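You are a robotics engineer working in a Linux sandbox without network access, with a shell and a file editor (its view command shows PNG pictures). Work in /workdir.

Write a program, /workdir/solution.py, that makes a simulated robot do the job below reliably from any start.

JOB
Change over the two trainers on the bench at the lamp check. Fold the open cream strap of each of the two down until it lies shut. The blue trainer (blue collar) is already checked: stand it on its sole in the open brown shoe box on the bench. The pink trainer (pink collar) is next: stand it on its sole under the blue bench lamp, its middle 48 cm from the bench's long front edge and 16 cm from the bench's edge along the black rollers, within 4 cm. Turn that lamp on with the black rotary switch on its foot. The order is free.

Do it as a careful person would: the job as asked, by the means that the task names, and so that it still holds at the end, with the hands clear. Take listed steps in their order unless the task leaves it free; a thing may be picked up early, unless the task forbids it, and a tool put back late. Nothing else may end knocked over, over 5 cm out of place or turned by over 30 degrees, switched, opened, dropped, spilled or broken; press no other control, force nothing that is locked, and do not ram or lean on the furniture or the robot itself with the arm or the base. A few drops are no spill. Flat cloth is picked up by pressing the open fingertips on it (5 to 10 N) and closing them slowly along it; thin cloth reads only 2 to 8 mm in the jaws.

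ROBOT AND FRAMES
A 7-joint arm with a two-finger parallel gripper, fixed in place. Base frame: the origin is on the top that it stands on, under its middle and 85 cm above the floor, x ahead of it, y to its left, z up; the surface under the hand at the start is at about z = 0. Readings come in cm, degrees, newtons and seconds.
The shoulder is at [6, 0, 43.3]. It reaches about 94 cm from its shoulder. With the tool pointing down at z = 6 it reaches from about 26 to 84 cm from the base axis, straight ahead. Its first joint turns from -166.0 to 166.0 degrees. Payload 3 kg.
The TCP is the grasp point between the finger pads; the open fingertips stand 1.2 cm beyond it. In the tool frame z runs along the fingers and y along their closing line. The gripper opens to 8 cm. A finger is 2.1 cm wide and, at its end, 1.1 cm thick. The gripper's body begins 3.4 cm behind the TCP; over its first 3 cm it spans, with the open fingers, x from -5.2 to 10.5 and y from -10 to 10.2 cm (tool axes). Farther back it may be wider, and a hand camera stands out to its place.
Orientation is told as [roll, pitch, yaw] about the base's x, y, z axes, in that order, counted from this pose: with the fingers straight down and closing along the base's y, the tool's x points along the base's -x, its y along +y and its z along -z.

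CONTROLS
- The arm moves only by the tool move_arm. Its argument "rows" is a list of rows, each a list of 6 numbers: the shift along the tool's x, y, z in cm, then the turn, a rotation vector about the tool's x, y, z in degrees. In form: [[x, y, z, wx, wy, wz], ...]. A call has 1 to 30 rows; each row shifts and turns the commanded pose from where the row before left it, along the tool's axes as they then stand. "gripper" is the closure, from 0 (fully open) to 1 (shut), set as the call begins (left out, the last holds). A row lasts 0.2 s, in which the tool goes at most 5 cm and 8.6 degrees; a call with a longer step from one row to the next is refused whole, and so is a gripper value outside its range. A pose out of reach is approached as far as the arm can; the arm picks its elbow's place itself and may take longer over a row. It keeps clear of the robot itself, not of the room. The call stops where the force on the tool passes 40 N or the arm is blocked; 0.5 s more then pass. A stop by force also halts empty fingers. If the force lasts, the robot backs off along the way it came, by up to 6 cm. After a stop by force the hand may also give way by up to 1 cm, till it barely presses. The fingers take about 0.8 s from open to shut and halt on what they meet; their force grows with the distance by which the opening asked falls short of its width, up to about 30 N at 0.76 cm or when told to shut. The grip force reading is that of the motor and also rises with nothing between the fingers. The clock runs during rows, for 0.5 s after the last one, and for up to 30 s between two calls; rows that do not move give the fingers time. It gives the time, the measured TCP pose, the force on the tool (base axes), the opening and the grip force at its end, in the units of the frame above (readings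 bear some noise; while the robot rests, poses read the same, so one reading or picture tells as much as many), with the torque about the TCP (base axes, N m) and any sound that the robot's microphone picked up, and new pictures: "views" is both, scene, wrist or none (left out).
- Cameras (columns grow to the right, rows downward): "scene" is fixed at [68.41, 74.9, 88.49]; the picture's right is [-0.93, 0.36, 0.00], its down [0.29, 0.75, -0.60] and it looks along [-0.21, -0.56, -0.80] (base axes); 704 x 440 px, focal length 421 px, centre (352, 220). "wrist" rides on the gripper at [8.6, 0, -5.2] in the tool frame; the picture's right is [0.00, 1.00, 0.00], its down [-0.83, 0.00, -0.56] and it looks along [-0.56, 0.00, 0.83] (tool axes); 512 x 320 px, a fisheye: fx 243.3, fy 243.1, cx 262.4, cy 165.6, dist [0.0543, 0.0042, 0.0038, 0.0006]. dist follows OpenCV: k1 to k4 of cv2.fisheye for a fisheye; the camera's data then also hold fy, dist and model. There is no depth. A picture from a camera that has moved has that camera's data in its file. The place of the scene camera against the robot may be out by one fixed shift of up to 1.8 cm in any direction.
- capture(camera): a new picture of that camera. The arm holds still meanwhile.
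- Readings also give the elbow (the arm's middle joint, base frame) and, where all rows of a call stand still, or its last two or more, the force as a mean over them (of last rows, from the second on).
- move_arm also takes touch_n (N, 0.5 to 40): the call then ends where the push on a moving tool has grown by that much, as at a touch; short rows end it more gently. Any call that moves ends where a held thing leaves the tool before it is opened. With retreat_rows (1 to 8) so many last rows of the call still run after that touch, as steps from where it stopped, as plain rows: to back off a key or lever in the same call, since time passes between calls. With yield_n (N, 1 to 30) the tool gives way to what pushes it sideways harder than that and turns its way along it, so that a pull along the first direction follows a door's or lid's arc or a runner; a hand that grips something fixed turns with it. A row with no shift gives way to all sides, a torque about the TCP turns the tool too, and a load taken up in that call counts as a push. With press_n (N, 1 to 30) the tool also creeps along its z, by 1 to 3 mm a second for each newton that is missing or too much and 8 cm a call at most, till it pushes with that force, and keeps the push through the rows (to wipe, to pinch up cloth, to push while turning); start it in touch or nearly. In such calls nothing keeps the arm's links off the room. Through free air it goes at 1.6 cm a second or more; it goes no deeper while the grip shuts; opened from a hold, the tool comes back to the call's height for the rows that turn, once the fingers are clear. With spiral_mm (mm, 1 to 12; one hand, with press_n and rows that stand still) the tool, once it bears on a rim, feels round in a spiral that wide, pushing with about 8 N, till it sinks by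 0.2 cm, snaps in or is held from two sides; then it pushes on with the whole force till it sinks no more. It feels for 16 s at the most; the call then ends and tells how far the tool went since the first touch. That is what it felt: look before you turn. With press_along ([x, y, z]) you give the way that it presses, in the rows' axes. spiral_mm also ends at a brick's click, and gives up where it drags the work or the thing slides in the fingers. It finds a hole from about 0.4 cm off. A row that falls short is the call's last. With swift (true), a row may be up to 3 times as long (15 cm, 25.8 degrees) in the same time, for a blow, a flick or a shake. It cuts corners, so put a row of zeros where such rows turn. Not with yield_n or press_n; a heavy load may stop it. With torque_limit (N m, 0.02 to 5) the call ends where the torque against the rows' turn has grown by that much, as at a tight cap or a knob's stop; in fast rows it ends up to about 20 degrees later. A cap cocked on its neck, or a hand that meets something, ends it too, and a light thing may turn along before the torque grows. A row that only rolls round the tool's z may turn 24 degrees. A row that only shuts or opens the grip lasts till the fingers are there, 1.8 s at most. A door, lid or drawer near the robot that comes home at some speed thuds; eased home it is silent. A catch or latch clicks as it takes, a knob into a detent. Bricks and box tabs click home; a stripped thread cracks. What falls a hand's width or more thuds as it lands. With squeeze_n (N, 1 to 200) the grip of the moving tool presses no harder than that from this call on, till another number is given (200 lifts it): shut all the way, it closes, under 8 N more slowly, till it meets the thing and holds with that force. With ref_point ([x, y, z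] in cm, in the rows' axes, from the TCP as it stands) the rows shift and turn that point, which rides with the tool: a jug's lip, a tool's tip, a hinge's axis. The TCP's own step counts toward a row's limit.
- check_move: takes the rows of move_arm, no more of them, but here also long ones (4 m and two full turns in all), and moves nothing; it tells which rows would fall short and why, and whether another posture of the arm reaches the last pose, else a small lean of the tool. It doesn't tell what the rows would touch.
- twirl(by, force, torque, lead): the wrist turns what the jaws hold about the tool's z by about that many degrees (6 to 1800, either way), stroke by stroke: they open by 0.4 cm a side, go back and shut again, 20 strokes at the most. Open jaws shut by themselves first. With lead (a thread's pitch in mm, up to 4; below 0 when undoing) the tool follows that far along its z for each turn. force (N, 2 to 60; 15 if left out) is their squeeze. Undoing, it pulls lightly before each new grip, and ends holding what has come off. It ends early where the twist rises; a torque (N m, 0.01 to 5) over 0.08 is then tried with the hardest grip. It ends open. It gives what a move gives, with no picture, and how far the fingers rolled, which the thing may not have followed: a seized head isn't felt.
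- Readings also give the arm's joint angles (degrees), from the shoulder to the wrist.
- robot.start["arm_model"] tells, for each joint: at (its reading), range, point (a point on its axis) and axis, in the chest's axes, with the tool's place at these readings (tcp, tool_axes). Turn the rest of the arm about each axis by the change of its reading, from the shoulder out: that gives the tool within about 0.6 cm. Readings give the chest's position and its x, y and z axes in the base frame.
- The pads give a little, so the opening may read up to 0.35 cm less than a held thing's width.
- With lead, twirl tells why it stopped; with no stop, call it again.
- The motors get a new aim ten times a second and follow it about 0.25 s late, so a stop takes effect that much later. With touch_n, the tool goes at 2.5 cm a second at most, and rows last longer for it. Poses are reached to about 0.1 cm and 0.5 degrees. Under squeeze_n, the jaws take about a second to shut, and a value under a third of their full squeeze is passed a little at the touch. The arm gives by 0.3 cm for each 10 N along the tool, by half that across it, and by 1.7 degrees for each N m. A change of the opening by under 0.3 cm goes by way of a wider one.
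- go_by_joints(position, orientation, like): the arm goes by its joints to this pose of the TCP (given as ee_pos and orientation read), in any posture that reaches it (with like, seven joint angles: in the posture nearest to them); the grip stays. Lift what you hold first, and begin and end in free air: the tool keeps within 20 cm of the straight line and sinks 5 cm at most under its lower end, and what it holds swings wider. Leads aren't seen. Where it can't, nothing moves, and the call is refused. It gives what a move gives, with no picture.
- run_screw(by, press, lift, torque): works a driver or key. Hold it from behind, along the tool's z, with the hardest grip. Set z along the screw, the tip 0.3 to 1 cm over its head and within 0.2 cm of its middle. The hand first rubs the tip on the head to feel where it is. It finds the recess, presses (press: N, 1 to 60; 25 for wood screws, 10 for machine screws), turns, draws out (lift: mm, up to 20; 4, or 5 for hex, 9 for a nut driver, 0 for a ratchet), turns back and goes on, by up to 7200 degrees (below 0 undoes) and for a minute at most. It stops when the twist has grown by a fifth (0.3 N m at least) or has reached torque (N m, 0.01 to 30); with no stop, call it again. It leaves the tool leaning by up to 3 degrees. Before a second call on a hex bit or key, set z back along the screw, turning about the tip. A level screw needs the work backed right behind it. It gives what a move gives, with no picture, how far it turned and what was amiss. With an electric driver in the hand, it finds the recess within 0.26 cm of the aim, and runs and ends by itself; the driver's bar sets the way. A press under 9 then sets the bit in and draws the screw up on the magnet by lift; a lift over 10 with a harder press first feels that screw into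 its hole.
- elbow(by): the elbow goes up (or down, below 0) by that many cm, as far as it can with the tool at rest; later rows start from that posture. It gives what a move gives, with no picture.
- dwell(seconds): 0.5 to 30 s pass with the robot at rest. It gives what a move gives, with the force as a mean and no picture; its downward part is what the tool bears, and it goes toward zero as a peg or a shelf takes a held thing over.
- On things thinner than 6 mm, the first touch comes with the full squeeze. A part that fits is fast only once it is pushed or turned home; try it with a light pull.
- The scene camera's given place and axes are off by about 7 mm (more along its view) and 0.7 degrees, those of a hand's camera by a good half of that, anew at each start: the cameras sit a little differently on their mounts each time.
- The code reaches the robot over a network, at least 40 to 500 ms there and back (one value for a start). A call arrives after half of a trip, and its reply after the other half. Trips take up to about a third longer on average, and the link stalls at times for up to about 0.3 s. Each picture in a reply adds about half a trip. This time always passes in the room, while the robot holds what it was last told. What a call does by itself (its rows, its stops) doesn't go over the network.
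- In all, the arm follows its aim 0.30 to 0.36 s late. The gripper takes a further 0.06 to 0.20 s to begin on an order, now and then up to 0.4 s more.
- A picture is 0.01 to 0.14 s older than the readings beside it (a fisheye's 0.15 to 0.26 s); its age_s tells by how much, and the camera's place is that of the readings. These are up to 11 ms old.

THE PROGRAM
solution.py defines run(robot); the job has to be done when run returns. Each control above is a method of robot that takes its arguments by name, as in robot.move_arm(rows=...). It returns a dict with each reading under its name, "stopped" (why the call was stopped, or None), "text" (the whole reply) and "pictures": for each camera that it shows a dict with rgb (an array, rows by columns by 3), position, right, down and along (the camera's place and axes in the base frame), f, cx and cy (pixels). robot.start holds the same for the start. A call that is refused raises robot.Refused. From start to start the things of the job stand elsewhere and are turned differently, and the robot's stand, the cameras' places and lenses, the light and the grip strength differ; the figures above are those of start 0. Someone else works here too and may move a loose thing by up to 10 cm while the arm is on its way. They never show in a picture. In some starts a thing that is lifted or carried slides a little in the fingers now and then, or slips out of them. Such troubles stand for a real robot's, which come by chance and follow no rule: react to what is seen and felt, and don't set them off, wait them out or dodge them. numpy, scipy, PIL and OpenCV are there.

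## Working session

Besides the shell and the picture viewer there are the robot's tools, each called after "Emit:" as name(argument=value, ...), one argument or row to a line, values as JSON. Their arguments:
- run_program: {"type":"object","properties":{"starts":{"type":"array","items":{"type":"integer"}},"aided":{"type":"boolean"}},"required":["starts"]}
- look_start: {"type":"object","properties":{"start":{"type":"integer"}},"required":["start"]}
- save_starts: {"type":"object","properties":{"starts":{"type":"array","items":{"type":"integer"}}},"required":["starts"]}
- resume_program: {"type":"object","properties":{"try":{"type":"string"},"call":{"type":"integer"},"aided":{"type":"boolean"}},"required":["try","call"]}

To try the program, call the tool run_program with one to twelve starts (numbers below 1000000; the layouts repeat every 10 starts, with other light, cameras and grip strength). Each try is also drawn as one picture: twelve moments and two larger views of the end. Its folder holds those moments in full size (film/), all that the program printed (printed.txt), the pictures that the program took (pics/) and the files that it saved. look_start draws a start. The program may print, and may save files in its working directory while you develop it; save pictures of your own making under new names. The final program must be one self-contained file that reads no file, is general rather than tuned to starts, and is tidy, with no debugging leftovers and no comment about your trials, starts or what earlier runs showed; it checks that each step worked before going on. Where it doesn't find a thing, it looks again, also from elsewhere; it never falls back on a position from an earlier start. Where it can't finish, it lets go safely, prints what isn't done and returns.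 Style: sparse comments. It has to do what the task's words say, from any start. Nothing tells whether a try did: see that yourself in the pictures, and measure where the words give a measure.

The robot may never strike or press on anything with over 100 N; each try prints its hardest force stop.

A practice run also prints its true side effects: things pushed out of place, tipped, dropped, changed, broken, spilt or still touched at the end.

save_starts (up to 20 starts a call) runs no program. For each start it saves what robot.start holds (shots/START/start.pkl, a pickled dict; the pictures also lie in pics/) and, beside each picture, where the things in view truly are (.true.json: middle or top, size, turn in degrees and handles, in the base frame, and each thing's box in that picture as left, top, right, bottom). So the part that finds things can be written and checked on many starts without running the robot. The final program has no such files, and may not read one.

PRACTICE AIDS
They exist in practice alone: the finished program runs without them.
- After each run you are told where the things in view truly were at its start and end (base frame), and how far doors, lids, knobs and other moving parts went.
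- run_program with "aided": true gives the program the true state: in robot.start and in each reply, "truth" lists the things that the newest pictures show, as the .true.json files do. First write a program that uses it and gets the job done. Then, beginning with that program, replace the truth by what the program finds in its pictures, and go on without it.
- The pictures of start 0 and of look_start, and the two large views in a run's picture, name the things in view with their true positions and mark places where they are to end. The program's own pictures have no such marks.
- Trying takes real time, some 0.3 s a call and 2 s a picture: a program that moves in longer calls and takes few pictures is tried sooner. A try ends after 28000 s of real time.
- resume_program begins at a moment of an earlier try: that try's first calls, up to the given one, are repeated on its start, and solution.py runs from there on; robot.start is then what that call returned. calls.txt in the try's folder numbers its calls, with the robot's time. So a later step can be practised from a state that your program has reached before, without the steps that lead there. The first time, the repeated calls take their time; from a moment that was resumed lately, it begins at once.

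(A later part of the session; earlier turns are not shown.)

```bash
cd /workdir && cat src/a_geometry.py src/b_shapes.py src/c_arm.py
```

```text
"""Changes over two trainers at the lamp check. Lengths are in cm, angles in degrees."""
from collections import Counter, namedtuple
from copy import copy
from functools import partial

import cv2
import numpy as np
from scipy.interpolate import CubicSpline
from scipy.ndimage import map_coordinates
from scipy.sparse import csr_matrix
from scipy.sparse.csgraph import dijkstra
from scipy.spatial.distance import cdist
from scipy.spatial.transform import Rotation

X, Y, Z = np.eye(3)
FINGERS_DOWN = np.diag([-1.0, 1.0, -1.0])


class Trouble(Exception):
    """A step did not work."""


class NoWay(Trouble):
    """The arm has no room for a step."""


# ---------------------------------------------------------------- geometry

def unit(v):
    return v / np.linalg.norm(v, axis=-1, keepdims=True)


def wrap(angle):
    return (angle + 180) % 360 - 180


def turn(axis, degrees):
    k = np.cross(np.eye(3), unit(np.asarray(axis, float)))
    t = np.radians(np.asarray(degrees, float))[..., None, None]
    return np.eye(3) + np.sin(t) * k + (1 - np.cos(t)) * (k @ k)


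def pose(place, rotation=np.eye(3)):
    T = np.tile(np.eye(4), np.shape(place)[:-1] + (1, 1))
    T[..., :3, :3], T[..., :3, 3] = rotation, place
    return T


def level(x, y, yaw, z=0.0):
    return pose(np.stack(np.broadcast_arrays(x, y, z, yaw)[:3], -1), turn(Z, yaw))


def nudge(x):
    """The pose of a small shift and turn, given as six numbers."""
    return pose(x[:3], Rotation.from_rotvec(np.radians(x[3:6])).as_matrix())


def shifted(T, by):
    return pose(T[:3, 3] + by, T[:3, :3])


def moved(T, points):
    return np.asarray(points, float) @ T[:3, :3].T + T[:3, 3]


def inverse(T):
    return np.linalg.inv(T)


def heading(T):
    return np.degrees(np.arctan2(T[..., 1, 0], T[..., 0, 0]))


def footing(T):
    return level(*T[:2, 3], heading(T))


def tilt(T):
    return np.degrees(np.arccos(np.clip(T[..., 2, 2], -1, 1)))


def apart(A, B, reach=8.0):
    """How far a thing of that half length has moved between two poses."""
    angle = np.arccos(np.clip(((A[..., :3, :3] * B[:3, :3]).sum((-1, -2)) - 1) / 2, -1, 1))
    return np.linalg.norm(A[..., :3, 3] - B[:3, 3], axis=-1) + reach * angle


def hand(yaw, lean=0.0, roll=0.0):
    """Tool axes: fingers down, camera toward yaw, the wrist leaning away from the camera."""
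    return turn(Z, yaw + 180) @ turn(Y, lean) @ turn(X, roll) @ FINGERS_DOWN


def grid(*ranges):
    return np.stack(np.meshgrid(*ranges, indexing="ij"), -1).reshape(-1, len(ranges)).astype(float)


def block(x, y, z, rounding=0.0):
    """An upright prism from its spans: middle x, y, heading, half sizes, rounding, bottom, top."""
    return [np.mean(x), np.mean(y), 0, np.ptp(x) / 2 - rounding, np.ptp(y) / 2 - rounding, rounding, *z]


def column(x, y, radius, z):
    return [x, y, 0, 0, 0, radius, *z]


def placed(T, prisms):
    prisms = np.array(prisms, float)
    prisms[:, :2] = moved(T, prisms[:, :3] * [1, 1, 0])[:, :2]
    prisms[:, 2] += heading(T)
    return prisms


def gaps(centres, radii, prisms):
    """The least distance from each set of balls to each prism."""
    least = []
    x, y, z = np.moveaxis(centres.astype(np.float32), -1, 0).copy()
    for cx, cy, yaw, hx, hy, rounding, low, high in np.asarray(prisms).tolist():
        c, s = float(np.cos(np.radians(yaw))), float(np.sin(np.radians(yaw)))
        u = np.abs(c * (x - cx) + s * (y - cy)) - hx
        v = np.abs(c * (y - cy) - s * (x - cx)) - hy
        side = np.sqrt(np.maximum(u, 0) ** 2 + np.maximum(v, 0) ** 2) + np.minimum(np.maximum(u, v), 0) - rounding
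        over = np.maximum(low - z, z - high)
        d = np.sqrt(np.maximum(side, 0) ** 2 + np.maximum(over, 0) ** 2) + np.minimum(np.maximum(side, over), 0)
        least.append((d - radii).min(-1))
    return np.stack(least, -1)


def room_for(balls, poses, prisms):
    """The least distance from the prisms of balls that ride on each pose."""
    centres = balls[:, :3] @ np.swapaxes(poses[..., :3, :3], -1, -2) + poses[..., None, :3, 3]
    return gaps(centres, balls[:, 3], prisms).min(-1)


# ---------------------------------------------------------------- shapes of the things

# Bench frame: the origin is the corner of the front edge and the edge along the rollers,
# x points across the rollers and y out over the front edge.
PINK_GOAL = np.array([-16.0, -48.0, 0.0])
LAMP_FOOT = np.array([-15.5, -72.0, 0.0])
BENCH = [
    block((-200, 200), (-120, -86), (0, 200)),      # wall
    block((29, 200), (-86, -25), (0, 120)),         # dryer
    block((7.7, 31), (-43, -26.7), (26.5, 56)),     # control cabinet
    block((9, 21), (-27, -23.3), (31.5, 45)),       # its knobs
    block((0, 30), (-86, -28), (0, 0.6)),           # rollers
    block((0.4, 3.8), (-29.3, -27.5), (0, 5.3)),    # roller stop
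    column(-5, -68, 3.1, (0, 15.3)),                # water bottle
    column(-5, -78, 4.5, (0, 9)),                   # tin
    column(-32.5, -69, 3.6, (0, 5.2)),              # cup
    block((-62, -29), (-86, -73), (0, 22)),         # bottles
    block((-62, -35), (-73, -57), (0, 3)),          # small tools
]
# Lamp frame: the origin is on the bench under the switch plate.
LAMP = [
    block((-4.7, 4.7), (-10, 0), (0, 8.7)),
    column(0, -6.3, 1.1, (0, 47)),
    block((-1.1, 1.1), (-6, 22), (45, 47.3)),
    column(0, 21.7, 4.4, (39.8, 48)),
]
KNOB = np.array([0.0, 0.0, 4.3])

BOX_HALF = np.array([14.0, 11.75, 7.5])
BOX_HEIGHT, BOX_FLOOR = 15.0, 0.4
BOX = [block((s * 13.7, s * 14), (-11.75, 11.75), (0, BOX_HEIGHT)) for s in (-1, 1)] + \
      [block((-14, 14), (s * 11.45, s * 11.75), (0, BOX_HEIGHT)) for s in (-1, 1)]

# Trainer frame: the origin is under its middle, x points to the toe.
TRAINER = [block((-11.8, 11.8), (-4.9, 4.9), (0, 6), 3.5),
           block((-11.5, 5), (-3.9, 3.9), (0, 8.5), 2.5),
           block((-11.8, 1), (-3.4, 3.4), (0, 11.2), 2.2),
           block((-3.8, -1), (-1.5, 1.5), (0, 13.3), 1.0)]
TRAINER_CORE = [block((-10.9, -2.1), (-2.2, 2.2), (0, 12.5), 1.5), block((-10.9, 10.9), (-3.9, 3.9), (0, 6.9), 0.5)]
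OPEN_STRAP = [block((-3, 1.5), (-8, -3), (6, 10), 1.0), block((-1.5, 3.2), (-8.7, -4.9), (9, 13.4), 1.0)]
TRAINER_BALLS = np.array([[-8.1, 0, 3.6, 3.6], [-4, 0, 4.2, 4.2], [0, 0, 4.4, 4.4], [4, -1.2, 3.6, 3.6],
                          [4, 1.2, 3.6, 3.6], [8.5, 0, 3.3, 3.3], [-8.5, 0, 9, 3.2], [-2, 0, 9, 3.5]])
STRAP_BALLS = np.array([[-0.8, -6, 9, 2.5], [1.3, -6.8, 11.5, 2.1]])
WORKING_ROOM = np.array([[0, -11, 14, 4], [0, -10, 38, 8], [-2, 0, 38, 10], [-5, 0, 19, 10]])
LOOP = pose([-1.9, 0, 12.8], turn(Y, -15))
LOOP_WIDTHS = (0.6, 2.6)
HINGE = np.array([-2.1, -3.44, 7.6])
HINGE_AXIS = np.array([0.777, 0.0, -0.63])
STRAP_UP = np.cross(HINGE_AXIS, Y)
STRAP_RADIUS, STRAP_OPEN = 3.6, 110

STAND = [block((-22, 16.5), (-14, 24.5), (0, 10.5)), column(-17, 18, 4.5, (0, 200))]
TRUNK = [column(6, 0, 8, (0, 50)), block((-10, 14), (-10, 10), (0, 24), 6)]
TOO_NEAR = column(0, 0, 30, (0, 15))
HAND_BALLS = np.vstack([
    grid((-1, 1), np.linspace(-9, 9, 9), (-4.6, -6.7, -8.8), [1.2]),
    [[8.6, 0, -5.6, 2.3], [6, 0, -7.5, 2], [3.5, 0, -9, 2], [-3.4, 0, -5.4, 1.9], [0, -5.6, -12.5, 3],
     [0, 0, -13.5, 4.7], [0, 0, -17, 4.7], [0, 0, -21, 4.9], [0, 0, -24.7, 4.7]]])
# Along the forearm from the wrist, along the wrist's axis, radius.
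FOREARM_BALLS = np.array([[-33, 0, 6.3], [-27, 0, 6], [-21.5, 0, 6], [-16, 0, 5.9], [-10, 0.5, 5.7], [-19, 4.5, 5.2],
                          [-14, 7, 4.5], [-7, 8.3, 4.8], [0, 7.5, 5.6], [0, 2.5, 5.6]])
# From the wrist toward the last joint, along the tool, along the wrist's axis, radius.
WRIST_BALLS = np.array([[0, 0, -3.4, 3], [0, -3, -3.6, 2.5], [-2.8, -1, -3.6, 2.5], [-2, 2.3, -3.6, 2.5], [2, 2, -3, 2.8],
                        [3.2, -1, -3, 2.8], [3.7, -4, -2.8, 2.8], [3.7, -4, 1.5, 2.8], [7.3, -6.2, -1.7, 2.5],
                        [7.3, -6.2, 1.7, 2.5], [10.4, -6.2, -1.6, 2.5], [10.4, -6.2, 1.6, 2.5]])


def resting(side, share=1.0):
    """A trainer that is rolled over the edge of its sole by that share of the way to lying; side 0 is standing."""
    rotation = turn(Y, -3.4 * share * abs(side)) @ turn(X, 96 * share * side)
    return pose(0.3 * abs(side) * Z + rotation @ (4.5 * side * Y), rotation)


def finger_balls(opening):
    return np.array([[0, side * (opening / 2 + out), z, 1.0] for side in (-1, 1)
                     for out, z in ((0.2, 0.2), (0.6, -1.3), (1.6, -2.8))])


def riding_balls(T, balls):
    return np.column_stack([moved(T, balls[:, :3]), balls[:, 3]])


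# ---------------------------------------------------------------- planning

class Chain:
    """The arm's kinematics, for many postures at once."""

    def __init__(self, start):
        model = start["arm_model"]
        chest, axes = np.array(start["chest position"]), np.array(start["chest axes"])
        self.at = np.array(model["at"])
        self.low, self.high = (np.array(model["range"]) + [5, -5]).T
        self.points = np.array(model["point"]) @ axes + chest
        self.axes = np.array(model["axis"]) @ axes
        self.tcp = np.array(model["tcp"]) @ axes + chest
        self.tool = (np.array(model["tool_axes"]) @ axes).T

    def forward(self, q):
        R, t = np.tile(np.eye(3), (len(q), 1, 1)), np.zeros((len(q), 3))
        points, axes = [], []
        for i in range(7):
            points.append(R @ self.points[i] + t)
            axes.append(R @ self.axes[i])
            R = R @ turn(self.axes[i], q[:, i] - self.at[i])
            t = points[-1] - R @ self.points[i]
        return R @ self.tcp + t, R @ self.tool, np.stack(points, 1), np.stack(axes, 1)

    def solve(self, targets, q, rounds):
        for _ in range(rounds):
            tcp, tool, points, axes = self.forward(q)
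            twist = Rotation.from_matrix(targets[:, :3, :3] @ tool.transpose(0, 2, 1)).as_rotvec()
            error = np.hstack([(targets[:, :3, 3] - tcp) / 30, twist])
            J = np.concatenate([np.cross(axes, tcp[:, None] - points) / 30, axes], 2)
            step = (J @ np.linalg.solve(J.transpose(0, 2, 1) @ J + 1e-3 * np.eye(6), error[..., None]))[..., 0]
            step /= np.maximum(1, 2 * np.abs(step).max(1, keepdims=True))
            q = np.clip(q + np.degrees(step), self.low, self.high)
        return q, np.linalg.norm(error, axis=1) < 4e-3

    def seeds(self, targets, random):
        n = len(targets)
        wrist = targets[:, :3, 3] - 20 * targets[:, :3, 2] - self.points[0]
        bearing = np.degrees(np.arctan2(wrist[:, 1], wrist[:, 0]))
        yaw = np.degrees(np.arctan2(-targets[:, 0, 1], targets[:, 1, 1]))
        swing = random.normal(0, 40, n)
        roll = np.where(random.random(n) < 0.35, random.uniform(-150, 150, n), random.normal(0, 25, n))
        last = wrap(bearing - yaw - roll + 45 + random.normal(0, 25, n)) - 45
        q = np.column_stack([bearing + swing, random.uniform(-35, 55, n), random.normal(-swing, 20),
                             np.full(n, 125), roll, np.full(n, 45), last])
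        return np.clip(q, self.low, self.high)

    def balls(self, q, extra):
        """Centres and radii of balls that cover the arm, the hand and the extra balls that ride on the tool."""
        tcp, tool, points, axes = self.forward(q)
        shoulder, upper, elbow, wrist = (points[:, i] for i in (1, 2, 3, 5))
        hinge, forearm, side = axes[:, 3], axes[:, 4], axes[:, 5]
        last = points[:, 6] - wrist
        outward = unit(last - tool[..., 2] * (last * tool[..., 2]).sum(1, keepdims=True))
        riders = np.vstack([HAND_BALLS, extra])
        centres = [shoulder[:, None] + np.array([[0.3], [0.55], [0.8]]) * (upper - shoulder)[:, None],
                   elbow[:, None] + np.array([[-5], [5]]) * hinge[:, None],
                   wrist[:, None] + FOREARM_BALLS[:, :2] @ np.stack([forearm, side], 1),
                   wrist[:, None] + WRIST_BALLS[:, :3] @ np.stack([outward, tool[..., 2], side], 1),
                   tcp[:, None] + riders[:, :3] @ tool.transpose(0, 2, 1)]
        radii = np.r_[[6.8] * 5, FOREARM_BALLS[:, 2], WRIST_BALLS[:, 3], riders[:, 3]]
        return np.hstack(centres), radii.astype(np.float32)

    def clearance(self, q, prisms, extra):
        """For each posture: the room from each prism, from the bench top and from the robot itself."""
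        centres, radii = self.balls(q, extra)
        outer, outer_radii = centres[:, 11:], radii[11:]
        own = np.linalg.norm(outer[:, :, None] - centres[:, None, :2], axis=3).min(2) - outer_radii - 8
        return np.column_stack([gaps(centres, radii, np.vstack([prisms, STAND])), (centres[..., 2] - radii).min(1) + 1,
                                gaps(outer, outer_radii, TRUNK) - 1, own.min(1)])

    def strain(self, q):
        """A cost for postures near a joint's end, with a straight wrist or with the elbow far out."""
        near_end = np.maximum(0, 15 - np.minimum(q - self.low, self.high - q)).sum(1)
        return 0.12 * near_end + 0.08 * np.maximum(0, 15 - q[:, 5]) + 0.01 * np.abs(q[:, [2, 4]]).sum(1)


# Strokes are equally long lists of tool poses. The arm and the extra balls need some room from the prisms.
Task = namedtuple("Task", "strokes costs prisms extra need")


class Planner:
    WEIGHTS = np.array([1, 1, 0.8, 0.8, 0.5, 0.5, 0.35])

    def __init__(self, chain):
        self.chain = chain
        self.random = np.random.default_rng(0)
        self.known = np.zeros((0, 7))
        self.margin = 2.2
        self.variety = 0

    def widen(self):
        self.margin = min(self.margin + 0.6, 4)
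        self.known = np.zeros((0, 7))

    def postures(self, task, start, effort=1):
        """Postures from which the task's strokes run clear: for each the stroke's number, the posture and a cost."""
        strokes, prisms, extra, need = np.array(task.strokes), task.prisms, task.extra, task.need
        index = np.repeat(np.arange(len(strokes)), 14 * effort)
        if not len(index):
            return index, np.zeros((0, 7)), np.zeros(0)
        seeds = self.chain.seeds(strokes[index, 0], self.random)
        seeds[::14 * effort] = start
        first, good = self.chain.solve(strokes[index, 0], seeds, 25)
        q, room, strain = first, np.full(len(index), np.inf), np.zeros(len(index))
        for k in range(strokes.shape[1]):
            index, first, q, room, strain = (a[good] for a in (index, first, q, room, strain))
            if not len(index):
                return index, first, strain
            before = q
            q, good = self.chain.solve(strokes[index, k], q, 5)
            room = np.minimum(room, self.chain.clearance(q, prisms, extra).min(1))
            strain = np.maximum(strain, self.chain.strain(q))
            good &= (room > need) & (np.abs(q - before).max(1) < 30)
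        costs = task.costs + self.variety * self.random.random(len(strokes))
        cost = costs[index] + strain + 1.2 * np.maximum(0, need + 2.5 - room)
        return index[good], first[good], cost[good]

    def distance(self, a, b):
        return np.linalg.norm((a - b) * self.WEIGHTS, axis=-1)

    def varied(self, q, cost, number):
        """The cheapest postures that differ from each other."""
        chosen = []
        for k in np.argsort(cost):
            if len(chosen) < number and cost[k] < cost.min() + number and (self.distance(q[chosen], q[k]) > 20).all():
                chosen.append(k)
        return chosen

    def waypoints(self, world, ends, n):
        """Postures near the ends of a route, between them and in the open space over the bench."""
        chain, random = self.chain, self.random
        own = ends[np.where(random.random(n) < 0.4, 0, random.integers(1, len(ends), n))]
        between = ends[0] + random.random((n, 1)) * (ends[random.integers(1, len(ends), n)] - ends[0])
        seeds = np.vstack([own, between, between])
        shaken = seeds + random.normal(0, 1, seeds.shape) * random.uniform(3, 22, (3 * n, 1))
        tcp, tool = chain.forward(seeds)[:2]
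        near = pose(tcp + random.normal([0, 0, 0.6], 1, tcp.shape) * random.uniform(2, 12, (3 * n, 1)),
                    turn(Z, random.normal(0, 15, 3 * n)) @ tool)
        far = world.bench @ level(*random.uniform([-34, -52, 0, 2], [14, -8, 360, 22], (n, 4)).T)
        if world.held:
            T = near @ world.in_hand
            heights = np.where(random.random(3 * n) < 0.5, np.maximum(T[:, 2, 3], 2), random.uniform(2, 6, 3 * n))
            near, far = (P @ inverse(world.in_hand) for P in (level(*T[:, :2, 3].T, heading(T), heights), far))
        else:
            far = far @ pose(np.tile(16 * Z, (n, 1)), turn(X, random.normal(0, 18, n)) @ turn(Y, random.normal(0, 18, n)) @ FINGERS_DOWN)
        solved, found = chain.solve(np.vstack([near, far]), np.vstack([seeds, chain.seeds(far, random)]), 20)
        return np.vstack([solved[found], np.clip(shaken[:2 * n], chain.low, chain.high)])

    def carriage(self, world, q):
        """How near the front edge, how high and how tilted the hand's load is."""
        T = inverse(world.bench) @ pose(*self.chain.forward(q)[:2]) @ (world.in_hand if world.held else np.eye(4))
        return np.column_stack([T[:, 1:3, 3], tilt(T)])

    def route(self, world, start, goals, costs, effort):
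        """The goal that is best to go to, and the corners of a clear way there in joint space; or None."""
        ends, prisms, extra = np.vstack([start, goals]), world.obstacles(), world.riders()
        end_room = self.chain.clearance(ends, prisms, extra)
        limits = np.vstack([self.carriage(world, ends), [-14, 0, 0] if world.held else [0, 52, 180]]).max(0)
        limits += [3, 4 * effort, 8 + 4 * effort]

        def spare(q):
            leaving = (end_room - 0.25 + 0.04 * self.distance(q[:, None], ends)[..., None]).min(1)
            room = (self.chain.clearance(q, prisms, extra) - np.minimum(self.margin, leaving)).min(1)
            return np.where((self.carriage(world, q) < limits).all(1), room, -1)

        def line_clear(a, b):
            return spare(np.linspace(a, b, int(self.distance(a, b) / 1.5) + 3)[1:-1]).min() > 0

        if self.distance(start, goals[0]) < 45 and line_clear(start, goals[0]):
            return 0, [goals[0]]
        nodes = self.waypoints(world, ends, 110 * effort)
        known = self.known[spare(self.known) > 0] if len(self.known) else self.known
        nodes = np.vstack([ends, known, nodes[spare(nodes) > 0]])
        lengths = cdist(nodes * self.WEIGHTS, nodes * self.WEIGHTS)
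        ranks = lengths.argsort(1).argsort(1)
        linked = (ranks < 7) | (self.random.random(ranks.shape) * ranks < 2.5)
        linked[:len(ends)] |= ranks[:len(ends)] < 80
        linked[:len(ends), :len(ends) + len(known)] = True
        linked[:len(ends) + len(known)] |= np.eye(len(ends) + len(known), len(nodes), 1, bool)
        i, j = np.nonzero(np.triu(linked | linked.T, 1))
        room = np.full(len(i), np.inf)
        for share in (0.5, 0.2, 0.8):
            k = np.flatnonzero(room > 0)
            room[k] = np.minimum(room[k], spare(nodes[i[k]] + share * (nodes[j[k]] - nodes[i[k]])))
        weights = np.zeros_like(lengths)
        weights[i, j] = (room > 0) * (lengths[i, j] + 15) * (1 + 0.25 * np.clip(3 - room, 0, 3))
        if world.held:
            weights[i, j] *= 1 + self.carriage(world, (nodes[i] + nodes[j]) / 2)[:, 1] / 8
        checked = set()
        for _ in range(150):
            total, before = dijkstra(csr_matrix(weights), directed=False, indices=0, return_predecessors=True)
            way = [1 + np.argmin(costs + 0.015 * total[1:len(ends)])]
            if np.isinf(total[way[0]]):
                break
            while way[0]:
                way.insert(0, before[way[0]])
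            for a, b in set(zip(way, way[1:])) - checked:
                if line_clear(nodes[a], nodes[b]):
                    checked.add((a, b))
                else:
                    weights[a, b] = weights[b, a] = 0
            if checked.issuperset(zip(way, way[1:])):
                self.known = np.vstack([self.known[-30:], nodes[way]])
                return way[-1] - 1, list(nodes[way[1:]])
        return None

    def way(self, world, start, task, efforts=(1, 2, 4)):
        """The number of the task's best stroke and the corners of a way to its start; or None."""
        for effort in efforts:
            index, q, cost = self.postures(task, start, effort)
            if len(index):
                cost += 50 * (self.chain.clearance(q, world.obstacles(), world.riders()).min(1) < 0.3)
                best = self.varied(q, cost + 0.015 * self.distance(q, start), 5 * effort)
                found = self.route(world, start, q[best], cost[best], effort)
                if found:
                    return index[best[found[0]]], found[1]
            elif effort > 1:
                break
        return None


# ---------------------------------------------------------------- the arm

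class Arm:
    def __init__(self, robot):
        self.robot = robot
        self.chain = Chain(robot.start)
        self.sounds = ""
        self.read(robot.start)

    def read(self, reply):
        self.reply = reply
        self.q = np.array(reply["joint angles"], float)
        self.opening = reply["grip_width"]
        rotation = Rotation.from_euler("xyz", reply["orientation"], degrees=True).as_matrix()
        self.pose = pose(reply["ee_pos"], rotation @ FINGERS_DOWN)
        self.sounds += " " + str(reply.get("heard") or "")
        return reply["stopped"]

    def follow(self, poses, step=2.0, **options):
        """Moves the tool along straight lines; tells why it stopped early, if it did."""
        rows, at = [], self.pose
        for target in poses:
            twist = Rotation.from_matrix(at[:3, :3].T @ target[:3, :3]).as_rotvec()
            shift = target[:3, 3] - at[:3, 3]
            n = int(max(np.linalg.norm(shift) / step, np.degrees(np.linalg.norm(twist)) / 4)) + 1
            for k in range(n):
                axes = at[:3, :3] @ Rotation.from_rotvec(twist * k / n).as_matrix()
                rows.append(np.r_[axes.T @ shift / n, np.degrees(twist) / n].tolist())
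            at = target
        for i in range(0, len(rows), 30):
            stopped = self.read(self.robot.move_arm(rows=rows[i:i + 30], **options))
            if stopped:
                return stopped
        return None

    def shift(self, by, **options):
        return self.follow([shifted(self.pose, by)], **options)

    def swing(self, q):
        tcp, tool = self.chain.forward(q[None])[:2]
        angles = Rotation.from_matrix(tool[0] @ FINGERS_DOWN).as_euler("xyz", degrees=True)
        return self.read(self.robot.go_by_joints(position=tcp[0].tolist(), orientation=angles.tolist(), like=q.tolist()))

    def grip(self, opening, **options):
        self.read(self.robot.move_arm(rows=[[0] * 6], gripper=1 - opening / 8, **options))
```

```bash
cd /workdir && cat src/d_world.py src/d_look.py
```

```text
MOUNT = pose([8.63, 0, -5.13], [[0, -0.827, -0.5621], [1, 0, 0], [0, -0.5621, 0.827]])
FLAT = np.array([2, 2, 0.01, 0.01, 0.01, 12])
TRAINERS = ("blue", "pink")
NAMES = {"blue": "blue trainer", "pink": "pink trainer", "box": "shoe box"}
COLOURS = {"blue": BLUE, "pink": PINK, "box": BROWN}
HELD = np.array([0.7, 0.4, 0.7, 2, 10, 1.5])
FOUND, KEPT = 0.43, 0.3
NEAR = level(*grid(range(-3, 4), range(-3, 4), range(-16, 17, 8)).T)
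COLLAR = np.array([-6.5, 0, 10.5])


class World:
    """What is known of the bench and the things on it, in the base frame."""

    def __init__(self, arm):
        self.arm = arm
        self.errors = {"scene": np.zeros(6), "wrist": np.zeros(6)}
        self.mount_likeness = 0.0
        self.survey = []
        self.bench = None
        self.poses = {}
        self.sides = Counter()
        self.lost, self.fallen, self.dropped = set(COLOURS), set(), set()
        self.pressed, self.shut = set(), set()
        self.lit = False
        self.held = self.grasp = self.in_hand = None

    def balls(self, name):
        return TRAINER_BALLS if name in self.shut else np.vstack([TRAINER_BALLS, STRAP_BALLS])

    def riders(self):
        if not self.held:
            return np.vstack([finger_balls(self.arm.opening), finger_balls(8)])
        return np.vstack([finger_balls(self.grasp.opening), riding_balls(self.in_hand, self.balls(self.held))])

    def holding(self, name, grasp):
        """The world as it would be with that trainer in the hand."""
        future = copy(self)
        future.held, future.grasp, future.in_hand = name, grasp, inverse(grasp.pose)
        return future

    def let_go(self):
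        self.poses[self.held], self.held = footing(self.arm.pose @ self.in_hand), None

    def slid(self):
        return apart(inverse(self.in_hand), self.grasp.pose, 2) > 1.1

    def picture(self, camera, data):
        if camera == "wrist" and not self.held and self.mount_likeness < 0.9:
            self.calibrate_hand(data)
        picture = Picture(data, self.errors[camera])
        if camera == "wrist":
            picture.cover(riding_balls(self.arm.pose, finger_balls(self.arm.opening)))
        else:
            centres, radii = self.arm.chain.balls(self.arm.q[None], self.riders())
            picture.cover(np.column_stack([centres[0], radii + 0.6]))
        return picture

    def calibrate_hand(self, data):
        """Tells from the fingers how the hand camera really sits."""
        picture, spots = Picture(data), fingers_look(self.arm.opening)
        picture.camera = MOUNT
        shifts = grid(*[np.arange(-1.2, 1.21, 0.15)] * 2, np.arange(-1.25, 1.3, 0.25))
        scores = likeness([picture], spots, MOUNT @ pose(-shifts) @ inverse(MOUNT), 0.25)
        guess = np.r_[shifts[np.argmax(scores - 0.05 * (shifts ** 2).sum(1))], 0, 0, 0]

        def tool(x):
            return MOUNT @ inverse(nudge(guess + x)) @ inverse(MOUNT)

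        x = fit([(picture, spots, tool)], [0.5] * 3 + [0.2] * 3, (0.2, 0.1, 0.1))
        score = likeness([picture], spots, [tool(x)], 0.15)[0] / 0.89
        if score > max(0.6, self.mount_likeness):
            self.mount_likeness, self.errors["wrist"] = score, guess + x

    def find_bench(self, pictures):
        """Fits the bench, and how the fixed camera really sits, to all pictures so far; tells how well it fits."""
        self.survey += pictures.items()
        spots = np.concatenate([bench_look(), carried(pose(LAMP_FOOT), lamp_look())])
        seen = [picture for _, picture in self.survey]
        for camera, picture in self.survey:
            picture.camera = picture.given @ nudge(self.errors[camera])
        guesses = [self.bench]
        if self.bench is None:
            poses = inverse(level(*grid(range(-85, -25, 3), range(-66, -10, 3), range(-105, 106, 3)).T))
            guesses = peaks(poses, likeness(seen, bench_look()[::2], poses, 4, 1.0), 6, 10)
        fits = []
        for guess in guesses:
            def bench(x):
                return guess @ pose([-10, -40, 0]) @ level(*x[:3]) @ pose([10, 40, 0])

            def as_seen(camera, picture):
                if camera == "wrist":
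                    return bench
                return lambda x: picture.camera @ inverse(picture.given @ nudge(x[3:])) @ bench(x)

            views = [(picture, spots, as_seen(camera, picture)) for camera, picture in self.survey]
            x = fit(views, [5, 5, 5, 1.2, 1.2, 1.2, 0.5, 0.5, 0.5], (5, 4, 3, 2, 1.5, 1, 0.7, 0.5))
            total, count = sum(picture.match(spots, [where(x)], 0.8)[:, 0] for picture, _, where in views)
            fits.append((total / (count + 0.5 * len(spots)), bench(x), x[3:]))
        score, bench, error = max(fits, key=lambda found: found[0])
        if score > 0.15:
            self.bench, self.errors["scene"] = bench, error
            self.poses["lamp"] = bench @ pose(LAMP_FOOT)
            for camera, picture in self.survey:
                picture.camera = picture.given @ nudge(self.errors[camera])
        return score > 0.15

    def look_of(self, name, side=0):
        if name == "box":
            return box_look()
        parts = [trainer_look(COLOURS[name])] + [strap_look()] * (name in self.shut) + [flank_look(COLOURS[name])] * abs(side)
        return carried(resting(side), np.concatenate(parts))

    def places(self, name, side, picture):
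        """The poses on the bench that the colours in the picture leave open for a thing."""
        if name == "box":
            poses, mark = level(*grid(range(-45, 40, 2), range(-60, 4, 2), range(0, 180, 6)).T), 7 * Z
        else:
            poses = level(*grid(np.arange(-50, 35, 1.2), np.arange(-76, 4, 1.2), range(0, 360, 10)).T)
            mark = moved(resting(side), [0, 3.8 * side, 3.6] if side else COLLAR)
        return self.bench @ poses[picture.shows(COLOURS[name], moved(self.bench, poses[:, :3] @ np.r_[mark, 1]))]

    def locate(self, name, picture, anywhere):
        """The thing's pose in the picture and the side that it rests on, or None; it is sought near its last pose first."""
        known, side = self.poses.get(name), self.sides[name]
        found, needed = None, FOUND
        if known is not None:
            spots = self.look_of(name, side)
            score, T = settle(picture, spots, known, FLAT)
            found, needed = (T, side) if score > KEPT else None, max(FOUND, score + 0.05)
            if likeness([picture], spots, [T], wary=0.02)[0] > 0.6:
                return found
        for side in (0, -1, 1) if name in self.fallen else (0,):
            poses = self.places(name, side, picture) if anywhere or name in self.fallen else known @ NEAR
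            score, T = search(picture, self.look_of(name, side), poses, FLAT)
            if score > needed:
                flipped = name == "box" and known is not None and T[:3, 0] @ known[:3, 0] < 0
                found, needed = (T @ level(0, 0, 180 * flipped), side), score
        return found

    def update(self, pictures):
        """Finds the things anew and tells which camera saw each; the hand camera is the more exact one."""
        seen = {}
        for camera, picture in pictures.items():
            for name in COLOURS:
                found = name != self.held and self.locate(name, picture, name not in seen)
                if found:
                    seen[name] = camera
                    if camera == "wrist" or name in self.lost or apart(found[0], self.poses[name]) > 2:
                        self.poses[name], self.sides[name] = found
        self.lost -= {name for name, camera in seen.items() if camera == "wrist" or name not in self.fallen}
        return seen

    def lose(self, name):
        self.lost.add(name)
        self.fallen |= {name} & set(TRAINERS)

    def fit_hold(self, picture):
        """Finds how the trainer sits in the fingers."""
        spots, tool = self.look_of(self.held), self.arm.pose
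        turns = [turn(Y, angle) for angle in (0, -10, 10, -22, 22)]
        guesses = np.array([tool @ pose([0, 0, 0], R) @ self.in_hand for R in turns])
        score, T = max((settle(picture, spots, guess, HELD, inverse(self.in_hand)) for guess in guesses),
                       key=lambda found: found[0] - 0.01 * apart(found[1], guesses[0]))
        if score > KEPT:
            self.in_hand = inverse(tool) @ T
        self.poses[self.held] = footing(tool @ self.in_hand)

    def fit_lamp(self, picture):
        score, T = settle(picture, lamp_look(), self.bench @ pose(LAMP_FOOT), FLAT * [0.4, 0.4, 1, 1, 1, 0.1])
        if score > KEPT:
            self.poses["lamp"] = T

    def strap_likeness(self, name, picture):
        return likeness([picture], strap_look(), [self.poses[name]], 0.6)[0]

    def glow(self, pictures):
        """The share of the bench under the lamp that the pictures show in violet light."""
        points = moved(self.poses["lamp"], grid(range(-10, 11, 2), range(12, 33, 2), [0]))
        violet = count = 0
        for picture in pictures.values():
            cells = picture.cells(picture.pixels(moved(inverse(picture.camera), points)))
            violet += picture.maps[VIOLET].take(cells) @ picture.free.take(cells)
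            count += picture.free.take(cells).sum()
        return violet / (count + 10)

    def obstacles(self, without=None):
        parts = [placed(self.bench, BENCH)]
        for name, T in self.poses.items():
            if name in (without, self.held):
                continue
            if self.sides[name]:
                shape = [block((-11.8, 11.8), (0, -14 * self.sides[name]), (0, 10 if name in self.shut else 12.5), 2)]
            else:
                shape = {"lamp": LAMP, "box": BOX}.get(name) or TRAINER + OPEN_STRAP * (name not in self.shut)
            parts.append(placed(T, shape))
        if self.lost:
            parts.append(placed(self.bench, [block((-42, 40), (-66, 6), (0, BOX_HEIGHT))]))
        return np.vstack(parts)

    def around(self, name):
        """What the hand has to keep clear of when it takes a trainer."""
        strap = [] if name in self.shut else [placed(self.poses[name], OPEN_STRAP)]
        return np.vstack([self.obstacles(name), *strap])

    def stands(self, name):
        return name not in self.lost and name != self.held and not self.sides[name]

    def in_place(self, name):
        if name == "blue":
            return "box" not in self.lost and (np.abs((inverse(self.poses["box"]) @ self.poses[name])[:2, 3]) < BOX_HALF[:2]).all()
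        return np.linalg.norm((inverse(self.bench) @ self.poses[name])[:2, 3] - PINK_GOAL[:2]) < 2.5


# ---------------------------------------------------------------- looks of the things

LIGHT, DARK, BROWN, GREEN, YELLOW, BLUE, PINK, VIOLET = range(8)
BORDER = np.dtype([("place", "3f4"), ("side", "3f4"), ("normal", "3f4"), ("behind", "3f4"),
                   ("width", "f4"), ("colour", "i4")])


def border(corners, normal, colour, width, spacing, smooth=False):
    """Spots along a line on a surface that shows a colour to the line's left, for that width at least."""
    corners = np.array(corners, float)
    way = np.r_[0, np.cumsum(np.linalg.norm(np.diff(corners, axis=0), axis=1))]
    steps = np.linspace(0, way[-1], int(way[-1] / spacing) + 2)
    line = CubicSpline(way, corners)(steps) if smooth else np.array([np.interp(steps, way, c) for c in corners.T]).T
    spots = np.zeros(len(line) - 1, BORDER)
    spots["place"] = (line[1:] + line[:-1]) / 2
    spots["normal"] = normal(spots["place"]) if callable(normal) else normal
    spots["side"] = unit(np.cross(spots["normal"], np.diff(line, axis=0)))
    spots["width"], spots["colour"] = width, colour
    return spots


def patch(middle, right, up, colour, width, spacing, sides="brtl"):
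    """The bottom, right, top and left borders of a rectangle, given by its middle and half sides."""
    corners = np.array(middle) + np.array([[-1, -1], [1, -1], [1, 1], [-1, 1], [-1, -1]]) @ np.array([right, up])
    return np.concatenate([border(corners[k:k + 2], unit(np.cross(right, up)), colour, width, spacing)
                           for k in range(4) if "brtl"[k] in sides])


def disc(middle, right, up, colour, width, spacing):
    angles = np.linspace(0, 2 * np.pi, 17)[:, None]
    return border(middle + np.cos(angles) * right + np.sin(angles) * up, unit(np.cross(right, up)), colour, width, spacing)


def outline(middle, half, colour, width, spacing):
    """The edges of a block of one colour; each counts only where the face behind it is turned away."""
    faces = [(out, np.cross(Z, out), Z) for out in (X, Y, -X, -Y)] + [(Z, X, Y)]
    spots = np.concatenate([patch(middle + out * half, right * half, up * half, colour, width, spacing)
                            for out, right, up in faces])
    spots["behind"] = -spots["side"]
    spots["side"] = unit(spots["side"] - spots["normal"])
    spots["normal"] *= 5
    return spots


def carried(T, spots):
    spots = spots.copy()
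    spots["place"] = moved(T, spots["place"])
    for way in ("side", "normal", "behind"):
        spots[way] = spots[way] @ T[:3, :3].T
    return spots


def with_mirror(spots):
    return np.concatenate([spots, carried(np.diag([1.0, -1, 1, 1]), spots)])


def trainer_look(collar_colour):
    def outward(places):
        return unit(places - np.clip(places, [-7.5, 0, 3], [7, 0, 3]))

    def sideways(places):
        return unit(outward(places) * [1, 1, 0] + 0.15 * Z)

    collar = [[-2.2, 0, 12.1], [-2.7, 1.7, 11.1], [-4.5, 2.4, 10.2], [-7.3, 2.8, 9.6], [-9.5, 2.1, 10.3], [-10.6, 0, 11]]
    tongue = [[-3.7, 2.35, 10], [-1.6, 2.25, 9.5], [0.3, 1.9, 8.6], [4.7, 1.7, 6.9]]
    lace_panel = [[5.6, 3.4, 5.35], [1, 3.4, 6.7], [-3.9, 3.1, 8.1]]
    vamp = [[5.85, 0, 6.55], [5.7, 1.9, 6.3], [5.7, 3.3, 5.4]]
    toe = [[8, 3.3, 4.2], [10.1, 1.8, 4.7], [10.7, 0, 4.6]]
    sole = [[-10.7, 0, 3.3], [-9, 2.4, 3.8], [-5.5, 3.3, 4], [-2.3, 3.7, 2.8], [3.4, 4.3, 2.65], [7, 4.1, 3.1]]
    return with_mirror(np.concatenate([
        border(collar, Z, collar_colour, 1.2, 0.5, True), border(tongue, outward, LIGHT, 1.0, 0.7, True),
        border(lace_panel, outward, LIGHT, 1.0, 0.8, True), border(vamp, outward, LIGHT, 0.8, 0.5, True),
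        border(toe, outward, LIGHT, 1.6, 0.5, True), border(sole, sideways, LIGHT, 1.6, 1.0, True)]))


def flank_look(colour):
    """What a trainer shows besides when it lies on its side."""
    panel = [[-6.1, 3.4, 4.2], [-6.1, 3.4, 5.3], [5.5, 3.9, 4.2], [5.5, 4.2, 2.7], [0, 4, 2.2], [-3.2, 3.7, 2.5]]
    heel = [[-3.8, 2.4, 9.8], [-3.9, 2.9, 7.3], [-6.2, 2.9, 7.7], [-8.5, 2.3, 8]]
    sole = [[5.7, 4.6, 0.2], [2.2, 4.7, 0.4], [0.3, 4.3, 0.1], [-8.9, 3.3, 0.2]]
    return with_mirror(np.concatenate([border(panel, Y, colour, 1.4, 0.6), border(heel, Y, DARK, 1.0, 0.5),
                                       border(sole, Y, LIGHT, 0.5, 0.8)]))


def strap_look():
    """The two edges of a shut strap where it crosses the dark tongue."""
    middle = HINGE + 3.44 * Y
    arc = [middle + 3.65 * (np.cos(a) * STRAP_UP + np.sin(a) * Y) for a in np.linspace(-0.5, 0.5, 7)]
    return np.concatenate([border(line, lambda places: unit(places - middle), LIGHT, 0.8, 0.3)
                           for line in (arc + 1.1 * HINGE_AXIS, arc[::-1] - 1.1 * HINGE_AXIS)])


def bench_look():
    return np.concatenate([
        border([[20, 0.2, 0], [-70, 0.2, 0]], Z, LIGHT, 4, 2.5),
        border([[-70, 0.3, 0], [20, 0.3, 0]], Z, GREEN, 4, 2.5),
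        border([[0, -29, 0], [0, -85, 0]], Z, DARK, 4, 1.2),
        border([[28, -29, 0], [5, -29, 0]], Z, DARK, 3, 1.5),
        border([[6, -85, 0], [28, -85, 0]], Z, DARK, 3, 1.5),
        outline([2.1, -28.4, 2.55], [1.5, 0.6, 2.55], YELLOW, 1.2, 1.0),
        *[disc(np.array([x, -26.7, z]), -1.7 * X, 1.7 * Z, DARK, 1.5, 1.0)
          for x, z in ((11.6, 34), (11.6, 42.5), (18.8, 42.5))]])


def lamp_look():
    return np.concatenate([
        patch([0, 0.05, 4.3], -3.4 * X, 3.95 * Z, LIGHT, 0.9, 0.7, "rtl"),
        disc(KNOB + 0.4 * Y, -1.5 * X, 1.5 * Z, DARK, 1.2, 0.6)])


def fingers_look(opening):
    """The borders of the dark finger pads, in the tool frame."""
    y = opening / 2
    return with_mirror(np.concatenate([
        border([[1.0, y + 0.83, 0.95], [1.05, y + 0.81, -0.6]], X, LIGHT, 0.25, 0.05),
        border([[1.06, y + 0.7, -0.63], [-0.62, y + 0.7, -0.62]], -Z, LIGHT, 0.25, 0.15),
        border([[1.0, y + 0.05, 0.95], [1.0, y + 0.8, 0.95]], X, LIGHT, 0.25, 0.15)]))


def box_look():
    return outline(BOX_HALF * Z, BOX_HALF - 0.15, BROWN, 3, 1.5)
```

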